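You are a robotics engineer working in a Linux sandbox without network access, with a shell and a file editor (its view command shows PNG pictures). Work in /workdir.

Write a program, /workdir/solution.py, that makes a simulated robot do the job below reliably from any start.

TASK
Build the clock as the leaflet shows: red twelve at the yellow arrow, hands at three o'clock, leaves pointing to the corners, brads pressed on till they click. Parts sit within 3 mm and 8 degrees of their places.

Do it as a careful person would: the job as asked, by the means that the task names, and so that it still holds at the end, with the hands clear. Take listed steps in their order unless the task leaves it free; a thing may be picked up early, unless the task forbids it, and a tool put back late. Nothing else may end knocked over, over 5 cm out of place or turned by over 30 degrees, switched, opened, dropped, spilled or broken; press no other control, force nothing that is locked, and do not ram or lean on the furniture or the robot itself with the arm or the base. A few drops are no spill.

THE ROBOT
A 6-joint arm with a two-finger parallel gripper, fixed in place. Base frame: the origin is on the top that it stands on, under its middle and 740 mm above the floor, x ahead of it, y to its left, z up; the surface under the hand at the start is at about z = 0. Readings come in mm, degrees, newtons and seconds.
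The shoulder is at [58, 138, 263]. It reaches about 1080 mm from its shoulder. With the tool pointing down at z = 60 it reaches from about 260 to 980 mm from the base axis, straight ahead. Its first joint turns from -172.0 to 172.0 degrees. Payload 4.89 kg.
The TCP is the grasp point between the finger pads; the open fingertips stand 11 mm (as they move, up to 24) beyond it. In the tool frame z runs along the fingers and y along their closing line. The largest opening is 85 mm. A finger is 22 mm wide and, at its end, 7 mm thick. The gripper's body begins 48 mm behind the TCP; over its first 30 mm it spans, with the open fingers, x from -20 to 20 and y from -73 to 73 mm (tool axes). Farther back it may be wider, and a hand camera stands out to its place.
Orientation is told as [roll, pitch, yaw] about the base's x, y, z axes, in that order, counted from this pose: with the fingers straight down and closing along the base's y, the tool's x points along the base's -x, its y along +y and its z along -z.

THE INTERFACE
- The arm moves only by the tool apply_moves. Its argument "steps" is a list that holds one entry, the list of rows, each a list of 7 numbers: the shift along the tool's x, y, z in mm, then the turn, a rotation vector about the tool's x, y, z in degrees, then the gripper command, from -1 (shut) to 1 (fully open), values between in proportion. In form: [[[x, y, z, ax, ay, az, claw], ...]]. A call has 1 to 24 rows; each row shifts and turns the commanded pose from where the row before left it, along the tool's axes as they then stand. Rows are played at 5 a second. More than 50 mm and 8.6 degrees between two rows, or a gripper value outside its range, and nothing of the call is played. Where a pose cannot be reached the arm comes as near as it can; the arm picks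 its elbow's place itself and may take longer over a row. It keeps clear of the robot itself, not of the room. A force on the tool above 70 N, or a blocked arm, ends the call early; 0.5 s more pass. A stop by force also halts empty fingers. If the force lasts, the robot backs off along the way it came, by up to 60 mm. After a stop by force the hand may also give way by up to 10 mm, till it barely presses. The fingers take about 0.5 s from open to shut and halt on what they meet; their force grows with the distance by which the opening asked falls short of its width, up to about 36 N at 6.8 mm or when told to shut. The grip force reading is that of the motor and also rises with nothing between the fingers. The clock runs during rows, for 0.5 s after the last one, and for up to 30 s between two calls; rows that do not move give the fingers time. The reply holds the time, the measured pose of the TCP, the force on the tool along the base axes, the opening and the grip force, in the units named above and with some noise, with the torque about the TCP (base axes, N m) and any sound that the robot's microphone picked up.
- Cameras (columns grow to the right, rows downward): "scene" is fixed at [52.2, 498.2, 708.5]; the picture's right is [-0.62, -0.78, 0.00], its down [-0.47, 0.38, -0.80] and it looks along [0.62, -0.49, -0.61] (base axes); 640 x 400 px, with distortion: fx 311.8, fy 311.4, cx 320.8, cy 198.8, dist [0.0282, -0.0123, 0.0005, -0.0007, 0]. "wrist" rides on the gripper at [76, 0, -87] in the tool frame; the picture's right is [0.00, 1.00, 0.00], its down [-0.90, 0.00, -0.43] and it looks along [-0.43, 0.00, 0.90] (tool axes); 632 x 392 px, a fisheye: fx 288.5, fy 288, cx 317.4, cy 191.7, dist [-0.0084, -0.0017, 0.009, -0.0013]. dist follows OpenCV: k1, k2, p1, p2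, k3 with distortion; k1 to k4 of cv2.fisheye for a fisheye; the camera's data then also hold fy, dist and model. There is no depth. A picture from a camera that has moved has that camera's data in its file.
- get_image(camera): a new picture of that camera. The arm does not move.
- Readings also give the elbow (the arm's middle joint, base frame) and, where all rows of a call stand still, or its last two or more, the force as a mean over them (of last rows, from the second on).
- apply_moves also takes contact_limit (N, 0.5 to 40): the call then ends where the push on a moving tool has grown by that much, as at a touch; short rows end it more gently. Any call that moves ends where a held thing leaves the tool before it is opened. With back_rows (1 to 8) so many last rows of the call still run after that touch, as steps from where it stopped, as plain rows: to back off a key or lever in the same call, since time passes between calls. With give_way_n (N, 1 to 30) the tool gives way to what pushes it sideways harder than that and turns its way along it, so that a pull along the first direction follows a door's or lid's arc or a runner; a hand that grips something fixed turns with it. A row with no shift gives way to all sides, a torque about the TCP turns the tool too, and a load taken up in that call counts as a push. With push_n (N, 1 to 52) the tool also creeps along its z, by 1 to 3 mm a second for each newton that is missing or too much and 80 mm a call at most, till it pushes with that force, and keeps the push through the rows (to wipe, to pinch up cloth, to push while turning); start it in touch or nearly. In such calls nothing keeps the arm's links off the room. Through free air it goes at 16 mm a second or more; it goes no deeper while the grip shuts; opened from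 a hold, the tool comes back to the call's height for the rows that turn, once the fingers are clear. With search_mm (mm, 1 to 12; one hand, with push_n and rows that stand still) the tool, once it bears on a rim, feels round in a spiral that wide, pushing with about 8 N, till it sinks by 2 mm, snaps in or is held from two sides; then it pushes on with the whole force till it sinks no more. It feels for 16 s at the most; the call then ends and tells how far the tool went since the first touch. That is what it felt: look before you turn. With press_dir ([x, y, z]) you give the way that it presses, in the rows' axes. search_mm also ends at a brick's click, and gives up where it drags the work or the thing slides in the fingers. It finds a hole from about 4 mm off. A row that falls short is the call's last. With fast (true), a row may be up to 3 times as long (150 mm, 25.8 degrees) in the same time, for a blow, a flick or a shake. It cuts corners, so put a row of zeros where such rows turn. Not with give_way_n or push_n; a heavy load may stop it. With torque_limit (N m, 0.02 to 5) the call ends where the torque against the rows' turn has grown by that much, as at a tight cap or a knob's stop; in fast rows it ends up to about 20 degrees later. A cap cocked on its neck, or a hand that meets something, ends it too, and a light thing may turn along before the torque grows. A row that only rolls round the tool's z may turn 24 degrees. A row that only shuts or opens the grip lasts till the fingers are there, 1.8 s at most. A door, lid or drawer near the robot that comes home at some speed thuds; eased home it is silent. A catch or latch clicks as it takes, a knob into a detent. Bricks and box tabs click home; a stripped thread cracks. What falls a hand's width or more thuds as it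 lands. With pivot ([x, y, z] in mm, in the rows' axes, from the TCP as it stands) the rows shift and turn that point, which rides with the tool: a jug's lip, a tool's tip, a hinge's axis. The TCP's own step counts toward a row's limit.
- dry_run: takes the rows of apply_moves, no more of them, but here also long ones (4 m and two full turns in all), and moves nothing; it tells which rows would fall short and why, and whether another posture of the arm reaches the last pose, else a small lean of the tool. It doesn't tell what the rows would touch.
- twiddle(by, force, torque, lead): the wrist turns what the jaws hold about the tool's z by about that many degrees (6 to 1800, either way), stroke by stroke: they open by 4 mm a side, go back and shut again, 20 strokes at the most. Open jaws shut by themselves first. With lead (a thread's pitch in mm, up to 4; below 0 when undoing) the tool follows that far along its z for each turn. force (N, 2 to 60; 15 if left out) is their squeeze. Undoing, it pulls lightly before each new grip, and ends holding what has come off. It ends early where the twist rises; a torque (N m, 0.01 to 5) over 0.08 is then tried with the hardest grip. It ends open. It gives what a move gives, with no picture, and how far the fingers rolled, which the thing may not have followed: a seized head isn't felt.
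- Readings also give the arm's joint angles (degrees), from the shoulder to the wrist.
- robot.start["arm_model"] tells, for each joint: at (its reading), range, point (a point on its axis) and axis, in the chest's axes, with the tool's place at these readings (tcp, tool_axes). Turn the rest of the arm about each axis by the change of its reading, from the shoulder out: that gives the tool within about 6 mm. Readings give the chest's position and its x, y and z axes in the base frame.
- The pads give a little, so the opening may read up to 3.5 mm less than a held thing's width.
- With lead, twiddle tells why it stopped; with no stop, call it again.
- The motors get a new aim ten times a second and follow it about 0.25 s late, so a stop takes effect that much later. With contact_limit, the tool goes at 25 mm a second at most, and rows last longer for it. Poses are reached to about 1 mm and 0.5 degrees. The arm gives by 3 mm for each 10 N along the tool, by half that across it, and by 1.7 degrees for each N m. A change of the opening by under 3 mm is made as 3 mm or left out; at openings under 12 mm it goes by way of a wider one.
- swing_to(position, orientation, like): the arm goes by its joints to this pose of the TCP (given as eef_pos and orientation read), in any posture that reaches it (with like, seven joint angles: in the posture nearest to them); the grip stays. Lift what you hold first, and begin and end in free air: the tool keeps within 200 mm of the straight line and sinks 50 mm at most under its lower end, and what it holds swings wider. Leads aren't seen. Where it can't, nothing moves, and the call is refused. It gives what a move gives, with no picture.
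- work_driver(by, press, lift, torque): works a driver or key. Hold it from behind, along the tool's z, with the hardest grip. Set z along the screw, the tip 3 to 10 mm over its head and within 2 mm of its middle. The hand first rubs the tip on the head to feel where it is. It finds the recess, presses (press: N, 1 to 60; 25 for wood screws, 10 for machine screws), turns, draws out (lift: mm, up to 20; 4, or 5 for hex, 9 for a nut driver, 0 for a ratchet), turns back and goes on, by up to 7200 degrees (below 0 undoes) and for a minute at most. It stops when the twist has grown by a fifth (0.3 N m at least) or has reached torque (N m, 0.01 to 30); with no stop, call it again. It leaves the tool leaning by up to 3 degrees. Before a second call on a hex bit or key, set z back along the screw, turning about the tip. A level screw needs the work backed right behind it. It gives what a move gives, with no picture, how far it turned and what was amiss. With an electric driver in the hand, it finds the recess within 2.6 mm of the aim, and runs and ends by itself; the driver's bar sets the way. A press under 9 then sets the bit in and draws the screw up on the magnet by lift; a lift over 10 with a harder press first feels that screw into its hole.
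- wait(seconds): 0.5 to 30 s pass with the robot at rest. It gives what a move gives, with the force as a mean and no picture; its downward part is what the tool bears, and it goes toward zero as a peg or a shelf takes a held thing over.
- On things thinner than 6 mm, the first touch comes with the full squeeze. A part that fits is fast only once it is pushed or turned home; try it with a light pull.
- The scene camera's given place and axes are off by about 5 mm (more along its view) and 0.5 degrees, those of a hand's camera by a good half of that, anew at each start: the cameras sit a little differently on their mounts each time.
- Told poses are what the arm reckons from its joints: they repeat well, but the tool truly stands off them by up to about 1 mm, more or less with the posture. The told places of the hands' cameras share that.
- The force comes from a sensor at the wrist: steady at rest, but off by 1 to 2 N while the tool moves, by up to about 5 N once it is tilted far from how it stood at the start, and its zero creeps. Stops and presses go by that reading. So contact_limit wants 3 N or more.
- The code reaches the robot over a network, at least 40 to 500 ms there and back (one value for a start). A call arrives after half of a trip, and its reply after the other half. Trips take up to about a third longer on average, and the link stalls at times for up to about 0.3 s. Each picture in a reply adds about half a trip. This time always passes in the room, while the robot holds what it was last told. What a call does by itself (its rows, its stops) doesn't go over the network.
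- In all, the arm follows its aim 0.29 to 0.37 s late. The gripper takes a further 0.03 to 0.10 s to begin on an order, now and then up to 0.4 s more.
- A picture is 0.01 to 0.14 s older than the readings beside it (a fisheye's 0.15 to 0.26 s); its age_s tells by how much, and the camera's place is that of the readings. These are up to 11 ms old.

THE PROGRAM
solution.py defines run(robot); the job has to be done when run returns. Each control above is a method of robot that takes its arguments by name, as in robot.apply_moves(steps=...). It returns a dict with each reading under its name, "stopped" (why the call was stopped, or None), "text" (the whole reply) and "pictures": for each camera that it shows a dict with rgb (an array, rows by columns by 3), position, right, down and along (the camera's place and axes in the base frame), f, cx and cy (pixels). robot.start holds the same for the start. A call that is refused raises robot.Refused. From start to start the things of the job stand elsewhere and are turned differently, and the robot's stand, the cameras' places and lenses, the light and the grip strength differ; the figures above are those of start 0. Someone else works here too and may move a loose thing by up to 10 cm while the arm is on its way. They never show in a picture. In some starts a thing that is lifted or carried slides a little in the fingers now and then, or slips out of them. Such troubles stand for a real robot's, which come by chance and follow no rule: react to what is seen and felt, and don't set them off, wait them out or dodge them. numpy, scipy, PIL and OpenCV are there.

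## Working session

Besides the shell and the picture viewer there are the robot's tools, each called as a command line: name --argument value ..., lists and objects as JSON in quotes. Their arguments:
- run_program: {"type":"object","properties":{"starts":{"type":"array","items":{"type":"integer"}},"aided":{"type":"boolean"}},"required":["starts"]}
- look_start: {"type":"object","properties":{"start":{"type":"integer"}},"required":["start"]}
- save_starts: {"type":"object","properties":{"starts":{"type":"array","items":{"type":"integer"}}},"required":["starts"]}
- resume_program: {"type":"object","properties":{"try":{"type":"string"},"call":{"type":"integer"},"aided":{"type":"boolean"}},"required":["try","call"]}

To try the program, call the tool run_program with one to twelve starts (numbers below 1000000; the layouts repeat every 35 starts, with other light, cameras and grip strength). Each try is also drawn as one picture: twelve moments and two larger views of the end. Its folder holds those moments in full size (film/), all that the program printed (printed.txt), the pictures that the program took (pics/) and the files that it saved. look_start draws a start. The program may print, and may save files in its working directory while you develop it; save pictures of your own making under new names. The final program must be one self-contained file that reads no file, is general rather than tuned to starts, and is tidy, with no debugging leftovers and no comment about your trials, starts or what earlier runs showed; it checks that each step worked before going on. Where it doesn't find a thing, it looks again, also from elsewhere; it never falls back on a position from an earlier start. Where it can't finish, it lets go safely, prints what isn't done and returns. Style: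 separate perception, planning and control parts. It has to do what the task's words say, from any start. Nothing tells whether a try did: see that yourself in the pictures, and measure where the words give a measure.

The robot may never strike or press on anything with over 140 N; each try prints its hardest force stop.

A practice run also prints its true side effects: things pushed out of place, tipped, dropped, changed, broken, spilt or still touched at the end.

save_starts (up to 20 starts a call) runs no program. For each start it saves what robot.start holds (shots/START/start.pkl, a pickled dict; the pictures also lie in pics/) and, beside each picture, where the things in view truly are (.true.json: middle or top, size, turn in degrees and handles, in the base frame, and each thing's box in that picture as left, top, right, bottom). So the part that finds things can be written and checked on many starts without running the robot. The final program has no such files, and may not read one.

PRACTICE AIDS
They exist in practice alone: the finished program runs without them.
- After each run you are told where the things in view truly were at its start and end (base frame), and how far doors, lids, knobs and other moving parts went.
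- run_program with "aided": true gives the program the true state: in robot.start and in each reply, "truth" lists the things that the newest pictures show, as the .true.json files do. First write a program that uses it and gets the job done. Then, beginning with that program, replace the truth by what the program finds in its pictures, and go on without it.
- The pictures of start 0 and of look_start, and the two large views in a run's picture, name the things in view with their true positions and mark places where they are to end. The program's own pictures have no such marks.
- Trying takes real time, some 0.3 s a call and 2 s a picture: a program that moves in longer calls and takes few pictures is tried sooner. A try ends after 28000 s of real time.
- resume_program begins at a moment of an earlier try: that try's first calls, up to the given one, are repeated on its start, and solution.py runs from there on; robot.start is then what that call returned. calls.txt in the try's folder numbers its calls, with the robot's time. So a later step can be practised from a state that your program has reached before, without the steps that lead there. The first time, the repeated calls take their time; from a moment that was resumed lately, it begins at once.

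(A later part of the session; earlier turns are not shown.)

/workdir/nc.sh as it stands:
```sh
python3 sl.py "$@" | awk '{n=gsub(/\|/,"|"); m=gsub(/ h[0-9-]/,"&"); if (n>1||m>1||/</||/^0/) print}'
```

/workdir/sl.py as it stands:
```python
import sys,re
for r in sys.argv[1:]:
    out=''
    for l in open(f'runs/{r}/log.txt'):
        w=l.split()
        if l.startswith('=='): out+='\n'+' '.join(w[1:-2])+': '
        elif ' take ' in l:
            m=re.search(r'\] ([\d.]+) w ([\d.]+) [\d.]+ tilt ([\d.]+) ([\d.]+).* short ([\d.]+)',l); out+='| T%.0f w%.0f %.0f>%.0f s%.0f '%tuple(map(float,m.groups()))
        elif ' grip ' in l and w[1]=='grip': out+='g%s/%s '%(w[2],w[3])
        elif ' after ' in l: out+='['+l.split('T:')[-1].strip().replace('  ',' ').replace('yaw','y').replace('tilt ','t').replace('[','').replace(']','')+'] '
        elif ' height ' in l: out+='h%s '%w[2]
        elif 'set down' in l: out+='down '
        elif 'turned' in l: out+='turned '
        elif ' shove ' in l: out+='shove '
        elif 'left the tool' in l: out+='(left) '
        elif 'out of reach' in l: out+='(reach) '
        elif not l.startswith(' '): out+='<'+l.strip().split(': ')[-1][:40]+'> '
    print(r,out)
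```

```bash
cd /workdir && cat src/n_builder.py
```

```text
# ======================================================================================
# The job: taking each part to its seat, and checking it there.
# ======================================================================================

class Hold:
    """A part in the jaws: the tool's pose in its frame, its width there, and the opening under
    which the jaws can no longer have it as they took it."""

    def __init__(self, part, grasp, width, least):
        self.part, self.grasp, self.width, self.least = part, grasp, width, least


class Builder:
    """Builds the clock seat by seat; what goes wrong in a step is looked at and tried again."""

    TRIES = 16
    ASIDES = (0, 0, 1.8, -1.8, 3.4, -3.4)
    PUSHES, PRESSES = (4, 7, 10, 10, 10), (15, 28, 40, 52)
    BACK = pose(-GraspPlanner.APPROACH * Z)

    def __init__(self, scout):
        self.scout, self.arm, self.scene = scout, scout.arm, scout.scene
        self.grasps, self.hold = GraspPlanner(scout.planner), None

    def vacant(self):
        return [seat for seat in SEATS if all(part.seat is not seat for part in self.scene.parts)]

    def build(self):
        """Fills the seats in order, then puts right whatever the last look finds amiss."""
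        for _ in range(5):
            for seat in self.vacant():
                self.fill(seat)
            amiss = self.audit()
            if not amiss:
                return
            for part in amiss:
                self.put_right(part)
        raise Trouble(f"the {amiss[0].kind.name} does not sit as it should")

    def withdraw(self):
        """Sets down what the jaws may still hold, and takes the hand up and clear."""
        arm = self.arm
        if self.hold is not None:
            with contextlib.suppress(Trouble):
                self.set_down(self.hold)
        arm.lift(max(0, 120 - arm.tool[2, 3]))
        arm.set_opening(WIDEST)

    def fill(self, seat):
        """Puts a part into the seat, trying again in other ways if that doesn't work."""
        for _ in range(self.TRIES):
            part = self.scout.find(seat)
            if part is None:
                raise Trouble(f"no loose {seat.kind.name} is to be found")
            try:
                if self.put_in(part, seat):
                    part.seat = seat
                    return
            except Trouble as trouble:
                part.troubles += 1
                print(f"{seat.name}: {trouble}")
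        raise Trouble(f"the {seat.name} could not be put in place")

    def put_in(self, part, seat):
        """Takes the part to its seat, or a step toward that; True once it sits there."""
        scene, clicks = self.scene, self.arm.clicks
        if not scene.sits(part, seat):
            transfer = self.plan(part, seat) if len(part.failed) < 3 else None
            if transfer is None:
                self.rearrange(part)
                return False
            self.assemble(self.take(part, transfer), seat, transfer)
        self.confirm(part, seat)
        for _ in range(2):
            if (scene.is_home(part, seat) and abs(scene.askew(part, seat)) > 4.5
                    and self.turn_round(part, seat)):
                self.confirm(part, seat)
        if part.kind is BRAD and scene.sits(part, seat) and self.arm.clicks == clicks:
            self.snap(part)
        return scene.sits(part, seat)

    def plan(self, part, seat):
        """The move into the seat. A sprig that can't go in as it belongs goes in turned at first,
        and then less so with every move."""
        scene, space, swings = self.scene, map_of(self.scene, part), [0]
        if part.kind is SPRIG:
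            askew = abs(scene.askew(part, seat)) if scene.is_home(part, seat) else FREE_SWING
            swings += [askew - 15] * int(askew > 30)
        return first(transfer for swing in swings for transfer in
                     self.grasps.transfers(part, Assembling(seat, scene.plaque, swing), space))

    # ---- taking, carrying and setting down --------------------------------------------

    def grip(self, part, transfer):
        """Measures a part once more from close by, and shuts the jaws on it."""
        arm, scene, width = self.arm, self.scene, transfer.width
        space, planned = map_of(scene), part.pose @ transfer.grasp
        note("take", part.kind.name, part.pose[:3, 3], part.tilt, "w", width, transfer.gap, "tilt", angle(planned[:3, 2], -Z), angle((transfer.goal @ transfer.grasp)[:3, 2], -Z), "tip", apply(transfer.grasp, fingertip(width) * Z), "short", transfer.short)
        self.scout.set_opening(width + 2 * transfer.gap, space)
        if not self.scout.travel(planned @ self.BACK, space):
            part.failed.append(planned)
            raise Trouble("the hand found no way to the part")
        part.doubted = not (scene.measure(part, self.scout.picture()) or part.doubted)
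        if part.doubted:
            self.scout.review(part)
            raise Trouble("the part does not seem to lie as it did")
        tool = part.pose @ transfer.grasp
        note("measured", tool[:3, 3] - planned[:3, 3], turn_between(planned, tool), truth(part.kind, part.pose))
        arrived = arm.reach(tool, 5, contact_limit=4) or distance(arm.tool, tool) < 1.5
        grasp = transfer.grasp @ pose(apply(invert(tool), arm.tool[:3, 3]) * (1, 0, 1))
        if arrived:
            arm.squeeze(part.kind.squeezes(width))
        narrowest = 0.62 * width - 1 if part.kind.is_soft else width - 6
        gripped = arrived and arm.holds(narrowest) and arm.opening < width + 2
        note("grip", arm.opening, arm.reply["finger_force"], apply(invert(tool), arm.tool[:3, 3]))
        if not gripped:
            part.failed.append(planned)
            self.let_go(width if arrived else arm.opening - 2 * GraspPlanner.RELEASE_GAP)
            self.scout.review(part)
            raise Trouble("the jaws did not close on the part as planned")
        self.hold = Hold(part, grasp, width, arm.opening - 4.5)
        return self.hold

    def take(self, part, transfer):
        """Grips a part and lifts it clear."""
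        hold, corners = self.grip(part, transfer), apply(part.pose, part.kind.corners)
        self.arm.lift(10 + max(0, map_of(self.scene, part).at(corners, 3).max() - corners[:, 2].min()))
        part.close_views = []
        self.check(hold)
        return hold

    def check(self, hold):
        """If the part has left the jaws, looks for it."""
        if not self.arm.holds(hold.least):
            self.scene.parts.remove(hold.part)
            self.hold = None
            self.scout.search_near(self.arm.tool[:3, 3])
            raise Trouble("the part has slipped out of the fingers")

    def carry(self, hold, goal, space):
        """Takes the held part to a pose; False if there is no way."""
        load = apply(invert(hold.grasp), hold.part.kind.corners)
        arrived = self.scout.travel(goal @ hold.grasp, space, 9, load)
        self.check(hold)
        return arrived

    def let_go(self, width):
        self.hold = None
        self.arm.set_opening(width + 2 * GraspPlanner.RELEASE_GAP)
        self.arm.move([self.arm.tool @ self.BACK], 12)

    def set_down(self, hold, transfer=None):
        """Sets the held part down on a free spot, and looks how it has come to lie."""
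        arm, part, space = self.arm, hold.part, map_of(self.scene, hold.part)
        others = (other for goal in self.grasps.resting_places(part, self.scene.mat, space, 16)
                  for other in self.grasps.deliveries(hold.grasp, hold.width, goal, space))
        for transfer in itertools.chain(filter(None, [transfer]), others):
            if self.carry(hold, shifted(transfer.goal, (transfer.short + 16) * Z), space):
                arm.feel_to(shifted(arm.tool, -(16 if transfer.short else 19) * Z))
                break
        else:
            arm.feel_to(shifted(arm.tool, -arm.tool[2, 3] * Z), 4)
        part.pose, part.failed = arm.tool @ invert(hold.grasp), []
        note("set down", part.pose[:3, 3], part.tilt)
        self.let_go(hold.width)
        self.scout.review(part)

    def rearrange(self, part):
        """Gets a part that can't go straight to its seat to lie better: sets it down elsewhere,
        more nearly upright, or clears its neighbours away, or else pushes one of them aside."""
        crowd = sorted((other for other in self.scene.parts if other.seat is None
                        and other.covers(part.middle, part.kind.radius + 25)),
                       key=lambda other: distance(other.pose, part.pose))
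        for move in (self.lay_better, self.shove):
            for other in crowd:
                if move(other):
                    return
        part.failed = []
        self.scout.review(part)
        raise Trouble("there is no way to grip the part")

    def lay_better(self, part):
        """Moves a part to a free spot of the mat; False if there is no grasp for that."""
        space = map_of(self.scene, part)
        transfer = len(part.failed) < 5 and first(
            transfer for goal in self.grasps.resting_places(part, self.scene.mat, space)
            for transfer in self.grasps.transfers(part, goal, space))
        if transfer:
            self.set_down(self.take(part, transfer), transfer)
        return bool(transfer)

    def shove(self, part):
        """Tips a part over, or pushes it to a handier spot, with the shut fingertips; False if
        there is no room for that."""
        arm, space = self.arm, map_of(self.scene)
        pushes = itertools.chain(self.grasps.topplings(part, self.scene),
                                 self.grasps.shoves(part, self.scene))
        for start, end in itertools.islice(pushes, 4):
            self.scout.set_opening(0, space)
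            if self.scout.travel(start @ self.BACK @ self.BACK, space):
                if arm.reach(start, 5, contact_limit=4):
                    arm.feel_to(end, 4)
                    note("shove", start[:3, 3], end[:3, 3], arm.tool[:3, 3])
                    way, pushed = unit((end - start)[:3, 3]), distance(start, arm.tool) - 11
                    part.pose = shifted(part.pose, np.clip(pushed, 0, GraspPlanner.SHOVE) * way)
                    part.failed = []
                    arm.move([shifted(arm.tool, -4 * way)])
                arm.move([arm.tool @ self.BACK @ self.BACK], 12)
                self.scout.review(part)
                return True
        return False

    # ---- seating -----------------------------------------------------------------------

    def assemble(self, hold, seat, transfer):
        """Brings the held part into its seat and lets go, or else sets it down."""
        scene, part = self.scene, hold.part
        home = invert(scene.plaque) @ transfer.goal
        for attempt, aside in enumerate(self.ASIDES):
            home = self.line_up(hold, seat, home, attempt > 0)
            if home is None:
                break
            tool = scene.plaque @ home @ hold.grasp
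            engaged = self.lower(hold, seat, shifted(tool, aside * unit(tool[:3, 0] * (1, 1, 0))))
            if engaged or not self.arm.holds(hold.least):
                part.pose = scene.plaque @ home
                return self.let_go(hold.width)
            self.arm.lift(8)
        self.set_down(hold)
        raise Trouble("the part did not go into its seat")

    def line_up(self, hold, seat, home, wary):
        """The pose on the plaque to which the held part can now be lowered, or None.

        A sprig goes in about as it has come to lie in the jaws, since the fingers have little room."""
        scene = self.scene
        for _ in range(3):
            if not self.hover(hold, seat, home, wary):
                break
            if hold.part.kind is not SPRIG:
                return home
            askew = turn_between(scene.plaque @ seat.pose, self.arm.tool @ invert(hold.grasp))[2]
            goal = Assembling(seat, scene.plaque, 90, askew * (abs(askew) > 8))
            transfer = first(self.grasps.deliveries(hold.grasp, hold.width, goal, map_of(scene, hold.part)))
            if transfer is None:
                break
            home = invert(scene.plaque) @ transfer.goal
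            note("line up", askew, turn_between(seat.pose, home)[2], transfer.short)
            if abs(turn_between(seat.pose, home)[2] - askew) < 10:
                return home
        return None

    def hover(self, hold, seat, home, wary):
        """Brings the held part over its seat, and measures both; False if that doesn't work.

        The first look is from above all posts, in case the plaque has been moved, and the plaque
        is measured only from where the camera looks down on it."""
        scene, kind = self.scene, hold.part.kind
        low, looking_down = seat.entry + 10, 115 - apply(home @ hold.grasp, CAMERA_PLACE)[2]
        arriving = distance(self.arm.tool, scene.plaque @ home @ hold.grasp) > low + 10
        high = max(low, looking_down, (62 - seat.pose[2, 3]) * arriving)
        for height in [high, low] if high > low + 8 else [low]:
            for _ in range(3):
                if not self.carry(hold, shifted(scene.plaque @ home, height * Z), map_of(scene, hold.part)):
                    return False
                view = self.scout.picture()
                held = apply(view.tool @ invert(hold.grasp), kind.solid)
                if height < looking_down - 20 or scene.follow_plaque([view], [held]):
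                    break
                self.scout.find_plaque_again()
            else:
                return False
        note("before", truth(kind, view.tool @ invert(hold.grasp), view.tool))
        grasp = scene.in_hand(kind, view, hold.grasp, hold.width, wary)
        hold.grasp = hold.grasp if grasp is None else grasp
        note("after ", truth(kind, view.tool @ invert(hold.grasp), view.tool))
        return grasp is not None

    def lower(self, hold, seat, tool):
        """Lowers the tool nearly to this pose, as the fingers allow; True if the part engages.

        A part that touches on the way is pushed harder as long as it gets on; a soft one only once
        it has entered. One that lands beside its hole or post tells how far down it reaches."""
        arm, kind = self.arm, hold.part.kind
        low = max(1.6, self.grasps.shortfalls(tool[None], hold.width, map_of(self.scene, hold.part))[0])
        arm.reach(shifted(tool, (seat.entry + 4) * Z), 5, contact_limit=4)
        note("above", (arm.tool - tool)[:2, 3])
        height, engaged = np.inf, np.clip(low + 2, seat.entry - 7, seat.entry - 2.5)
        for force in self.PUSHES:
            touched = arm.feel_to(shifted(arm.tool, (tool[2, 3] + low - arm.tool[2, 3]) * Z), force=force)
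            before, height = height, arm.tool[2, 3] - tool[2, 3]
            note("height", height, low, arm.force)
            at_rim = touched and -2.3 < height - seat.entry < (3.1 if kind.has_stem else 7)
            stuck = at_rim and (kind.is_soft or height > before - 0.4)
            if stuck or height < min(engaged, max(low + 2, seat.entry / 2)):
                break
        if at_rim and kind is not RING:
            hold.grasp = shifted(hold.grasp, (height - seat.entry + 0.4) * Z)
        return height < engaged

    def confirm(self, part, seat):
        """Measures a part that should be in its seat; if it isn't there, looks for it."""
        scene, scout = self.scene, self.scout
        views = [scout.picture()]
        scene.follow_plaque(views, [part.solid])
        seen = scene.on_seat(part, seat, views)
        if seen.quality < SURE or not scene.sits(seen, seat):
            views = scout.look_round(part.middle, 135 + part.kind.radius / 2)
            scene.follow_plaque(views, [part.solid])
            seen = scene.on_seat(part, seat, views)
        note("seated", truth(part.kind, seen.pose), truth(part.kind, scene.plaque @ seat.pose))
        if seen.quality < LIKELY:
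            scout.review(part)
            raise Trouble("the part is not in its seat")
        part.pose, part.close_views, part.failed = seen.pose, views, []

    def snap(self, brad):
        """Presses a brad with the shut fingertips, harder and harder, until it clicks."""
        arm, space, clicks = self.arm, map_of(self.scene), self.arm.clicks
        top = np.array([*brad.pose[:2, 3], brad.solid[..., 2].max()])
        self.scout.set_opening(0, space)
        for swing in (0, 45, -45, 90, -90):
            tool = tool_pose(top + fingertip(0) * Z, yaw_of(arm.tool) + swing)
            if self.grasps.workable(tool[None], space, 0)[0] and self.scout.travel(shifted(tool, 10 * Z), space, 5):
                arm.feel_to(shifted(tool, -3 * Z))
                for force in self.PRESSES:
                    if arm.clicks == clicks:
                        arm.press(force)
                        note("press", force, arm.tool[2, 3] - tool[2, 3])
                arm.lift(30)
                break
        if arm.clicks == clicks:
            raise Trouble("the brad did not click")

    # ---- the last look -----------------------------------------------------------------

    def audit(self):
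        """Looks at the parts that later work may have disturbed; gives those that sit badly."""
        scene, amiss = self.scene, []
        for seats in AUDITS:
            middle = np.mean([(scene.plaque @ seat.pose)[:3, 3] for seat in seats], axis=0)
            views = self.scout.look_round(middle, 165)
            scene.follow_plaque(views)
            for part in [part for part in scene.parts if part.seat in seats]:
                seen = scene.on_seat(part, part.seat, views)
                note("audit", part.seat.name, truth(part.kind, seen.pose))
                if seen.quality > LIKELY and scene.sits(seen, part.seat):
                    part.pose = seen.pose
                else:
                    amiss.append(part)
        return amiss

    def put_right(self, part):
        """Turns a clock hand to its hour, or marks a flower or sprig to be seated anew."""
        if part.kind in CLOCK_HANDS:
            part.pose = self.scene.on_seat(part, part.seat, self.scout.look_round(part.middle, 150)).pose
            self.turn_round(part, part.seat)
        elif part.kind.has_stem:
            part.seat = None
            self.scout.review(part)

    def turn_round(self, part, seat):
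        """Turns a part in its seat the way that it has to point; False if that can't be done."""
        if part.kind is SPRIG:
            return self.turn_sprig(part, seat)
        return part.kind is not RING and self.turn_hand(part, seat)

    def turn_sprig(self, sprig, seat):
        """Takes a sprig by its hub and turns it in its eyelet."""
        scene, space = self.scene, map_of(self.scene, sprig)
        transfer = first(self.grasps.transfers(sprig, Turning(seat, scene.plaque), space))
        if transfer is None:
            return False
        hold = self.grip(sprig, transfer)
        askew, raised = scene.askew(sprig, seat), shifted(self.arm.tool, max(1, transfer.short) * Z)
        arc = turns_about(sprig.pose[:3, 3], np.linspace(0, -askew, 2 + int(abs(askew) / 6)))
        self.arm.move(arc @ raised, 4, contact_limit=6)
        note("turned sprig", askew, transfer.short, self.arm.reply["force"])
        sprig.pose = self.arm.tool @ invert(hold.grasp)
        self.let_go(hold.width)
        return True

    def turn_hand(self, hand, seat):
        """Takes the blade of a clock hand between the fingertips and swings it to its hour."""
        arm, space = self.arm, map_of(self.scene, hand)
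        home, askew = self.scene.plaque @ seat.pose, self.scene.askew(hand, seat)
        along = max(26, hand.kind.corners[:, 1].max() - 15)
        for side in (0, 180):
            grasp = pose((0, along, fingertip(8) - 1), turn(Z, 90 + side) @ TOOL_DOWN)
            arc = home @ spins(np.linspace(askew, 0, 2 + int(abs(askew) / 6))) @ grasp
            self.scout.set_opening(24, space)
            if self.grasps.workable(arc, space, 24).all() and self.scout.travel(arc[0] @ self.BACK, space):
                if arm.reach(arc[0], 5, contact_limit=4):
                    arm.set_opening(15)
                    arm.move(arc, 4, contact_limit=6)
                    arm.reach(arc[-1])
                    arm.set_opening(4)
                    note("turned", askew, arm.opening, apply(invert(arc[-1]), arm.tool[:3, 3]))
                hand.pose = home
                self.let_go(14)
                return True
        return False
```

```bash
cd /workdir && ./nc.sh 050_start99 2>&1 | cut -c1-220 | head -60; echo ------; ./nc.sh 050_start85 2>&1 | cut -c1-220 | head -120
```

```text
050_start99 
#115 bobbin for the white gear: | T180 w16 0>0 s0 g14.7/20.6 [ 0.5 0.1 -1.1 y+0.0 t1/179] h28.04 h26.54 h2.84 
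#212 white gear: | T0 w16 0>0 s0 g15.5/20.6 [-0.3 0. -0.8 y+0.0 t0/0] h14.28 h2.58 
#232 orange gear: | T0 w16 0>0 s0 g16.0/20.5 [ 1.1 0.7 -1.4 y+0.0 t0/0] h13.78 h2.28 
#262 hour hand: | T0 w14 0>0 s0 g14.1/20.8 [ 0.8 -0.3 -0.8 y+0.6 t1/1] h21.27 h1.97 
#318 brad of the teal gear: | T0 w16 12>12 s0 g16.0/20.8 [none] h3.33 h1.53 <the brad did not click> <the brad did not click> <the brad did not click> <the brad did not click> <the brad did not click> <the brad did not c
------
050_start85 
#105 bobbin for the white gear: | T0 w16 0>0 s0 g15.9/41.9 [0.8 0.2 0.4 y+0.0 t0/0] h30.06 h1.16 
#290 brad of the teal gear: | T0 w16 0>0 s0 g15.9/41.5 [none] h3.58 h3.48 h3.38 h3.28 h2.48 <the part is not in its seat> | T0 w16 0>0 s0 g15.9/41.9 [none] h3.63 h3.03 h0.33 
#444 brad of the orange gear: | T0 w16 0>0 s0 g15.2/41.3 [none] h3.53 h2.43 
#473 brad of the hands: | T180 w16 48>60 s6 <the part does not seem to lie as it did> | T180 w16 48>60 s6 g14.8/41.8 (left) <the part has slipped out of the fingers> | T0 w16 0>0 s0 g12.4/41.8 [-59.4 -95.1 31.9 y+0.0 t0/
```

```bash
cd /workdir && cat src/i_grasps.py src/g_kinematics.py
```

```text
# ======================================================================================
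# Planning: how to take a part so that it can be put where it belongs.
# ======================================================================================

def surface_points(triangles, spacing=1.5):
    count = int(np.linalg.norm(triangles - np.roll(triangles, 1, axis=1), axis=2).max() / spacing) + 2
    a, b = np.triu_indices(count + 1)
    shares = np.stack([a, b - a, count - b], axis=1) / count
    points = (shares @ triangles).reshape(-1, 3)
    return points[np.unique((points / spacing).round(), axis=0, return_index=True)[1]]


def stem_hidden(kind, tools):
    """For tool poses in a part's frame, whether the part hides its own stem from the camera."""
    triangles = kind.shape.triangles
    return kind.has_stem & hidden_behind(triangles[triangles[..., 2].min(axis=1) > -1], -8 * Z,
                                         placed_by(tools, CAMERA_PLACE[None])[:, 0])


def twelve_hidden(kind, tools):
    """For tool poses in a part's frame, whether it is the ring with its twelve far from the camera."""
    return (kind is RING) & (np.sum((TWELVE - tools[:, :3, 3]) * tools[:, :3, 0], axis=1) < 25)


def bearing_cost(lines, across, depth, aside):
    """What it costs that pads which reach this deep cover only so much of the lines.

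    They have to reach past a line, in the direction across it, or a round part is squeezed out."""
    cost, past = abs(aside) / 4 + 0.15 * max(0, 4 - depth), 2.6 * np.abs(across)
    for line in lines:
        length = 0.5 * len(line)
        covered = 0.5 * np.sum((line[:, 2] + past[2] < depth - 0.3)
                               & (np.abs(line[:, 0] - aside) + past[0] < 11))
        if covered < min(3.9, 0.6 * length) or depth > len(lines[0]) / 4 + 5:
            return np.inf
        cost += 0.5 * max(0, min(0.85 * length, 9) - covered)
    return cost


@functools.lru_cache(None)
def grasps_of(kind):
    """Every way to hold a part: tool poses in the part's frame, their widths and their costs."""
    surface = surface_points(kind.solid)
    poses, widths, costs = [], [], []
    for handle in kind.handles:
        centre, sides = pose(np.concatenate(handle.lines).mean(axis=0)), handle.sides
        tip = fingertip(handle.width * (0.75 if kind.is_soft else 1))
        for pitch, flip in itertools.product(np.arange(-180, 180, 6.0), (0, 180)[:1 + bool(handle.offset)]):
            level = centre @ pose(rotation=turn(Y, pitch) @ turn(Z, flip) @ TOOL_DOWN)
            lines = [apply(invert(level), line) for line in handle.lines]
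            tools = sides @ level @ pose((5 - tip) * Z)
            blind = 1.8 * (stem_hidden(kind, tools) | twelve_hidden(kind, tools))
            in_the_way = []
            for side in sides[:1] if kind.is_round else sides:
                points = apply(invert(side @ level), surface)
                out = np.abs(points[:, 1]) - handle.width / 2
                in_the_way.append(points[(out > (2 if kind.is_soft and handle.offset else 0.7)) & (out < 14)])
            for depth, aside in itertools.product(np.arange(-1.5, 12.1, 1.0), (0, -2, 2, -4, 4, -7.5, 7.5)):
                cost = handle.awkward + bearing_cost(lines, level[0, :3], depth, aside)
                if np.isfinite(cost):
                    free = np.resize([not np.any((np.abs(points[:, 0] - aside) < 11.8)
                                                 & (points[:, 2] < depth + 1.2))
                                      for points in in_the_way], len(sides))
                    poses.append(sides[free] @ level @ pose((aside, 0, depth - tip)))
                    widths += [handle.width] * free.sum()
                    costs.append(cost + blind[free])
    return np.concatenate(poses).astype(np.float32), np.array(widths), np.concatenate(costs)


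class Transfer:
    """A planned move of a part: the grasp in its frame, the jaws' width and the gap a side as they
    come, the part's pose at the goal, and how far above that the fingertips let it come."""

    def __init__(self, grasp, width, gap, goal, short):
        self.grasp, self.width, self.gap, self.goal, self.short = grasp, width, gap, goal, short


class Assembling:
    """The goal of putting a part into its seat, at best turned by askew from how it belongs, and
    at most by the swing from that."""

    def __init__(self, seat, plaque, swing=0, askew=0):
        self.placed, self.kind = plaque @ seat.pose, seat.kind
        self.most_short = seat.entry - min(0.4 * seat.entry, 7)
        turns = askew + 15 * np.arange(-(swing // 15), swing // 15 + 1)
        turns = np.arange(-165, 181, 15) if seat.any_turn else turns[np.abs(turns) <= FREE_SWING]
        self.turns = turns_about(self.placed[:3, 3], turns)
        self.costs = np.abs(turns - askew) / 30 * (not seat.any_turn)

    def aim(self, grasps):
        """For each grasp, the part's pose at the goal and what the tool's tilt there costs."""
        goals = np.tile(self.placed, (len(grasps), 1, 1))
        if self.kind is BOBBIN:
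            goals[grasps[:, 2, 2] > 0] = self.placed @ pose(2 * BOBBIN.middle, turn(X, 180))
        return goals, tilt_costs(goals @ grasps)

    def turn_costs(self, goals):
        return self.costs


class Turning(Assembling):
    """The goal of turning a part round in its seat, held at the seat's axis."""

    def aim(self, grasps):
        goals, costs = super().aim(grasps)
        off_axis = np.abs(np.sum(grasps[:, :3, 1] * grasps[:, :3, 3], axis=1))
        return goals, np.where(off_axis < 1, costs, np.inf)


class Resting:
    """The goal of setting a part down on a free spot, as nearly upright as it can lie.

    sides are the level directions from which a leaning hand can take it up again."""

    def __init__(self, kind, spot, sides, most_short):
        self.kind, self.spot, self.sides, self.most_short = kind, spot, sides, most_short
        self.turns = turns_about(spot, range(0, 360, 15))

    def aim(self, grasps):
        pitches = np.arange(-60, 61, 6.0)
        tools = np.array([turn(Y, pitch) @ TOOL_DOWN for pitch in pitches])
        rotations = tools @ grasps[:, None, :3, :3].transpose(0, 1, 3, 2)
        ups = rotations[..., 2, :]
        tilts = angle(np.abs(ups) if self.kind is BOBBIN else ups, Z)
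        amiss = np.minimum(np.abs(tilts - self.kind.lying_tilt), 98) / 4.5
        falls_back = np.clip(tilts - 98, 0, 12)
        on_its_tip = 8 * np.maximum(0, -ups[..., 1]) * (not self.kind.is_round)
        costs = (pitches / 40) ** 2 + amiss + falls_back + on_its_tip
        goals = np.tile(np.eye(4), (len(grasps), 1, 1))
        goals[:, :3, :3] = rotations[np.arange(len(grasps)), costs.argmin(axis=1)]
        goals[:, :3, 3] = self.spot - goals[:, :3, :3] @ self.kind.middle
        goals[:, 2, 3] = self.spot[2] - np.min(goals[:, 2, :3] @ self.kind.corners.T, axis=1)
        return goals, costs.min(axis=1)

    def turn_costs(self, goals):
        """What it costs that a lying part's top points to a side from which it can't be taken."""
        tops = (self.turns @ goals[:, None])[..., :3, 2] * (1, 1, 0)
        facing = np.max(unit(tops) @ self.sides.T, axis=-1, initial=0)
        return 4 * (facing < 0.98) * (np.linalg.norm(tops, axis=-1) > 0.5)


def tilt_costs(tools):
    tilts, rolls = angle(tools[:, :3, 2], -Z), np.abs(90 - angle(tools[:, :3, 1], Z))
    return np.where((tilts < 64) & (rolls < 30), (tilts / 32) ** 2 + (rolls / 12) ** 2, np.inf)


class GraspPlanner:
    """Searches the grasps of a part for the best one that works at both ends of its move."""

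    APPROACH = 32.0
    RELEASE_GAP = 3.5
    SHOVE = 36.0
    # How the fingers may lean in a shove: along its way and across it.
    LEANS = ((0, 0), (0.4, 0), (0, 0.4), (0, -0.4), (-0.4, 0), (0, 1), (0, -1), (0, 1.6), (0, -1.6))
    # Gap a side, room round and room under the fingertips, and the cost of making do with that.
    ROOMS = ((5.5, 3, 1.8, 0), (5.5, 2, 0.9, 0.5), (4, 1, 0.9, 1.3), (2.5, 1, 0.4, 2.5))

    def __init__(self, planner):
        self.planner = planner

    def workable(self, tools, space, opening):
        """Which poses the arm can come to along the fingers, and leave straight upward."""
        good = np.ones(len(tools), bool)
        for back, up in ((0, 0), (self.APPROACH, 0), (0, 30)):
            if good.any():
                there = tools[good] @ pose(-back * Z)
                there[:, 2, 3] += up
                good[good] = self.planner.arm_clear(there, space, opening)
        return good

    def rate_takes(self, tools, width, space):
        """The gap with which the fingertips fit round a part in each pose, and its cost."""
        gaps, costs = np.zeros(len(tools)), np.full(len(tools), np.inf)
        todo = np.flatnonzero(space.clearance(tools, pad_points(width, 2.5)[::7], 0) > 0)
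        for gap, margin, above, cost in self.ROOMS:
            fits = space.clearance(tools[todo], pad_points(width, gap), margin) > above
            gaps[todo[fits]], costs[todo[fits]] = gap, cost
            todo = todo[~fits]
        return gaps, costs

    def shortfalls(self, tools, width, space):
        """How far above each pose the tool has to stay for its fingertips to open freely."""
        points = pad_points(width, self.RELEASE_GAP)
        tips = points[points[:, 2] > points[:, 2].max() - 8]
        return np.maximum(0, 0.8 - space.clearance(tools, tips, 2))

    def transfers(self, part, goal, space):
        """Yields the transfers that work, about the best first, shunning grasps like failed ones."""
        grasps, widths, costs = grasps_of(part.kind)
        costs = costs + tilt_costs(part.pose @ grasps)
        for tool in part.failed:
            costs = costs + 3 * (np.einsum("nij,ij->n", (part.pose @ grasps)[:, :3, :3], tool[:3, :3]) > 2.8)
        index = np.flatnonzero(np.isfinite(costs))
        goals, goal_costs = goal.aim(grasps[index])
        keep = np.isfinite(goal_costs)
        index, goals, costs = index[keep], goals[keep], (costs[index] + goal_costs)[keep]
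        grasps, widths, gaps = grasps[index].astype(float), widths[index], np.zeros(len(index))
        for width in set(widths):
            gaps[widths == width], extra = self.rate_takes(part.pose @ grasps[widths == width],
                                                           width, space)
            costs[widths == width] += extra
        order = np.argsort(costs)[:np.isfinite(costs).sum()]
        for chunk in batches(order, 400):
            takes = part.pose @ grasps[chunk]
            shorts, totals = self.rate_leaves(goal, goals[chunk], grasps[chunk], widths[chunk], space)
            totals += (costs[chunk] + self.twist_costs(takes))[:, None]
            ranked = np.argsort(totals.min(axis=1))[:np.isfinite(totals.min(axis=1)).sum()]
            for batch in batches(ranked, 60):
                opening = np.max((widths + 2 * gaps)[chunk[batch]], initial=0)
                for k in batch[self.workable(takes[batch], space, opening)]:
                    n = chunk[k]
                    yield from self.best_leave(goal.turns @ goals[n], grasps[n], widths[n], gaps[n],
                                               shorts[k], totals[k], space)

    def deliveries(self, grasp, width, goal, space):
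        """Yields the transfer, if there is one, that brings a part in the jaws to the goal."""
        goals = goal.aim(grasp[None])[0]
        shorts, costs = self.rate_leaves(goal, goals, grasp[None], np.array([width]), space)
        yield from self.best_leave(goal.turns @ goals[0], grasp, width, 0, shorts[0], costs[0], space)

    def rate_leaves(self, goal, goals, grasps, widths, space):
        """For each grasp and each turn of the goal, the shortfall there and the cost."""
        leaves = goal.turns @ (goals @ grasps)[:, None]
        shorts = np.zeros(leaves.shape[:2])
        for width in set(widths):
            shorts[widths == width] = self.shortfalls(leaves[widths == width].reshape(-1, 4, 4), width,
                                                      space).reshape(-1, leaves.shape[1])
        costs = self.twist_costs(leaves) + goal.turn_costs(goals) + 0.25 * shorts
        return shorts, np.where(shorts < goal.most_short, costs, np.inf)

    def best_leave(self, goals, grasp, width, gap, shorts, costs, space):
        """A list with the transfer to the cheapest of these goals that works, or an empty one."""
        options = np.argsort(costs)[:np.isfinite(costs).sum()]
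        tools = goals[options] @ grasp
        tools[:, 2, 3] += shorts[options]
        return [Transfer(grasp, width, gap, goals[k], shorts[k])
                for k in options[self.workable(tools, space, width + 2 * self.RELEASE_GAP)][:1]]

    def twist_costs(self, tools):
        """The cost of turning the last joint from the middle of its range, steep near its ends."""
        twists = np.abs(self.planner.kinematics.twists(tools))
        return (twists / 200) ** 2 + np.maximum(0, twists - 148) / 4

    def spot_costs(self, spots, part, space):
        """How cramped and how unhandy for the arm these spots on the mat's level are for a part."""
        room = sum(0.5 * (space.at(spots, round(part.kind.radius) + extra) < spots[:, 2] + 1)
                   for extra in range(6, 70, 12))
        reach = np.linalg.norm((spots - self.planner.kinematics.points[0])[:, :2], axis=1)
        return ((reach - 540) / 190) ** 2 - room, room > 0

    def open_sides(self, spot, space):
        """The level directions from which a leaning hand comes at a spot with room to spare."""
        sides = spins(range(0, 360, 15))[:, :3, 0]
        tools = np.array([tool_pose(spot + 30 * (Z + side), heading(side), -Z - side) for side in sides])
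        good = self.workable(tools, space, 55) & (self.twist_costs(tools) < 1)
        return sides[good & np.roll(good, 1) & np.roll(good, -1)]

    def resting_places(self, part, mat, space, most_short=7):
        """Yields a few goals on other free spots of the mat: roomy, handy for the arm, and near."""
        grid = np.array(list(itertools.product(range(-400, 401, 16), range(-150, 151, 15), [0])))
        spots = apply(mat, grid[(np.abs(grid[:, :2]) + part.kind.radius + 10 < MAT_HALF).all(axis=1)])
        costs, free = self.spot_costs(spots, part, space)
        away = np.linalg.norm(spots - part.middle, axis=1)
        costs = np.where(free, costs + away / 300 + (away < 50), np.inf)
        for _ in range(3):
            spot = spots[costs.argmin()]
            if np.isfinite(costs.min()):
                yield Resting(part.kind, spot, self.open_sides(spot, space), most_short)
            costs[np.linalg.norm(spots - spot, axis=1) < 70] = np.inf

    def topplings(self, part, scene):
        """Yields the tool's first and last pose for tipping a clock hand from its side onto its foot."""
        if part.kind in CLOCK_HANDS and 60 < part.tilt < 120:
            space, way = map_of(scene, part), -unit(part.pose[:3, 2] * (1, 1, 0))
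            tip = part.middle - 16 * way + (fingertip(0) + 3.5) * Z
            for side in (90, -90):
                start = tool_pose(tip, heading(way) + side)
                path = np.array([start, shifted(start, 17 * way + 2 * Z)])
                if (self.workable(path, space, 0) & (space.clearance(path, pad_points(0), 2) > 1)).all():
                    yield path[0], path[-1]

    def shoves(self, part, scene):
        """Yields the tool's first and last pose for pushing a part aside with the shut fingertips."""
        space, low, low_without = map_of(scene, part), map_of(scene, None, True), map_of(scene, part, True)
        corners = apply(part.pose, part.kind.corners)
        foot = np.array([*part.middle[:2], corners[:, 2].min()])
        ways = spins(range(0, 360, 15))[:, :3, 0]
        costs = self.spot_costs(foot + self.SHOVE * ways + MAT_TOP * Z, part, space)[0]
        costs += [np.mean(space.at(corners + self.SHOVE * way, 12) > 60) for way in ways]
        for way in ways[np.argsort(costs)]:
            steps = np.linspace(0.2, 1, 9)[:, None] * self.SHOVE * way
            if (low_without.at(corners + steps[:, None]) > np.maximum(corners[:, 2], foot[2] + 3) + 2).any():
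                continue
            aside, rear = np.cross(Z, way), np.min((corners - foot) @ way)
            for (ahead, across), side, back in itertools.product(self.LEANS, (90, -90, 0, 180), (11, 18, 26)):
                start = tool_pose(foot + (rear - back) * way, heading(way) + side,
                                  ahead * way + across * aside - Z) @ pose(-fingertip(0) * Z)
                path = np.array([shifted(start, step) for step in np.linspace(0, steps[-1] + back * way, 12)])
                lack = 1.5 - min(low.clearance(path[:1], pad_points(0), 2)[0],
                                 low_without.clearance(path, pad_points(0), 2).min())
                path[:, 2, 3] += lack
                if (lack < max(7, np.ptp(corners[:, 2]) - 12) and self.workable(path[[0, -1]], space, 0).all()):
                    yield path[0], path[-1]
                    break
class Kinematics:
    """Forward and inverse kinematics for many poses at once, from the robot's own arm model."""

    MARGIN = np.array([5, 5, 4.8, 5, 5, 7])
    WRIST = 242.0    # how far behind the TCP the last two axes meet

    def __init__(self, start):
        model = start["arm_model"]
        chest = pose(start["chest position"], np.array(start["chest axes"]).T)
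        self.used = np.flatnonzero(np.linalg.norm(model["axis"], axis=1) > 0.5)
        self.axes = unit(np.array(model["axis"])[self.used]) @ chest[:3, :3].T
        self.points = apply(chest, np.array(model["point"])[self.used])
        self.home = np.array(model["at"])[self.used]
        self.limits = np.array(model["range"])[self.used]
        self.tool = chest @ pose(model["tcp"], np.array(model["tool_axes"]).T)

    def forward(self, joints):
        """Tool poses, and a point on and the direction of each joint's axis."""
        T = np.tile(np.eye(4), (len(joints), 1, 1))
        points, axes = [], []
        for axis, point, change in zip(self.axes, self.points, (joints - self.home).T):
            points.append(T[:, :3, :3] @ point + T[:, :3, 3])
            axes.append(T[:, :3, :3] @ axis)
            step = np.tile(np.eye(4), (len(joints), 1, 1))
            step[:, :3, :3] = Rotation.from_rotvec(np.radians(change)[:, None] * axis).as_matrix()
            step[:, :3, 3] = point - step[:, :3, :3] @ point
            T = T @ step
        return T @ self.tool, np.stack(points, axis=1), np.stack(axes, axis=1)

    def twists(self, tools):
        """About how far the last joint is turned in these tool poses."""
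        wrists = tools[..., :3, 3] - self.WRIST * tools[..., :3, 2] - self.points[0]
        aside = (self.tool[:3, 3] - self.points[0]) @ self.axes[1]
        bearings = np.arctan2(wrists[..., 1], wrists[..., 0]) - np.arcsin(
            np.clip(aside / np.linalg.norm(wrists[..., :2], axis=-1), -1, 1))
        return wrap(np.degrees(bearings) - yaw_of(tools))

    def inverse(self, tools):
        """Joint angles for tool poses, in the posture of the start, and which are in reach."""
        joints = np.tile(self.home, (len(tools), 1))
        offset, at_home = (tools[:, :3, 3] - self.points[0]).T, self.tool[:3, 3] - self.points[0]
        swing = heading(offset) - heading(at_home)
        joints[:, 0] += swing
        joints[:, -1] += wrap(swing - yaw_of(tools) + yaw_of(self.tool))
        low, high = self.limits[:, 0] + self.MARGIN, self.limits[:, 1] - self.MARGIN
        lever = 250.0
        for _ in range(24):
            now, points, axes = self.forward(joints)
            twist = Rotation.from_matrix(tools[:, :3, :3] @ now[:, :3, :3].transpose(0, 2, 1))
            error = np.hstack([tools[:, :3, 3] - now[:, :3, 3], lever * twist.as_rotvec()])
            if np.abs(error).max() < 0.2:
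                break
            J = np.concatenate([np.cross(axes, now[:, None, :3, 3] - points), lever * axes], axis=2)
            step = np.degrees(np.linalg.solve(J @ J.transpose(0, 2, 1) + 60 * np.eye(6),
                                              J @ error[..., None])[..., 0])
            joints += step / np.maximum(1, np.abs(step).max(axis=1, keepdims=True) / 20)
            joints[:, :-1] = np.clip(joints[:, :-1], low[:-1], high[:-1])
        joints[:, -1] = wrap(joints[:, -1])
        in_range = (joints[:, -1] > low[-1]) & (joints[:, -1] < high[-1])
        return joints, in_range & (np.abs(error).max(axis=1) < 1)


def yaw_of(tools):
    """The turn of tool poses about their own axis, counted from the upright pose."""
    R = tools[..., :3, :3] @ TOOL_DOWN
    return np.degrees(np.arctan2(R[..., 1, 0] - R[..., 0, 1], R[..., 0, 0] + R[..., 1, 1]))


def tool_pose(position, yaw, direction=-Z):
    """A tool that points in a direction and is turned by yaw about it."""
    return pose(position, turn_onto(-Z, direction) @ turn(Z, yaw) @ TOOL_DOWN)
```

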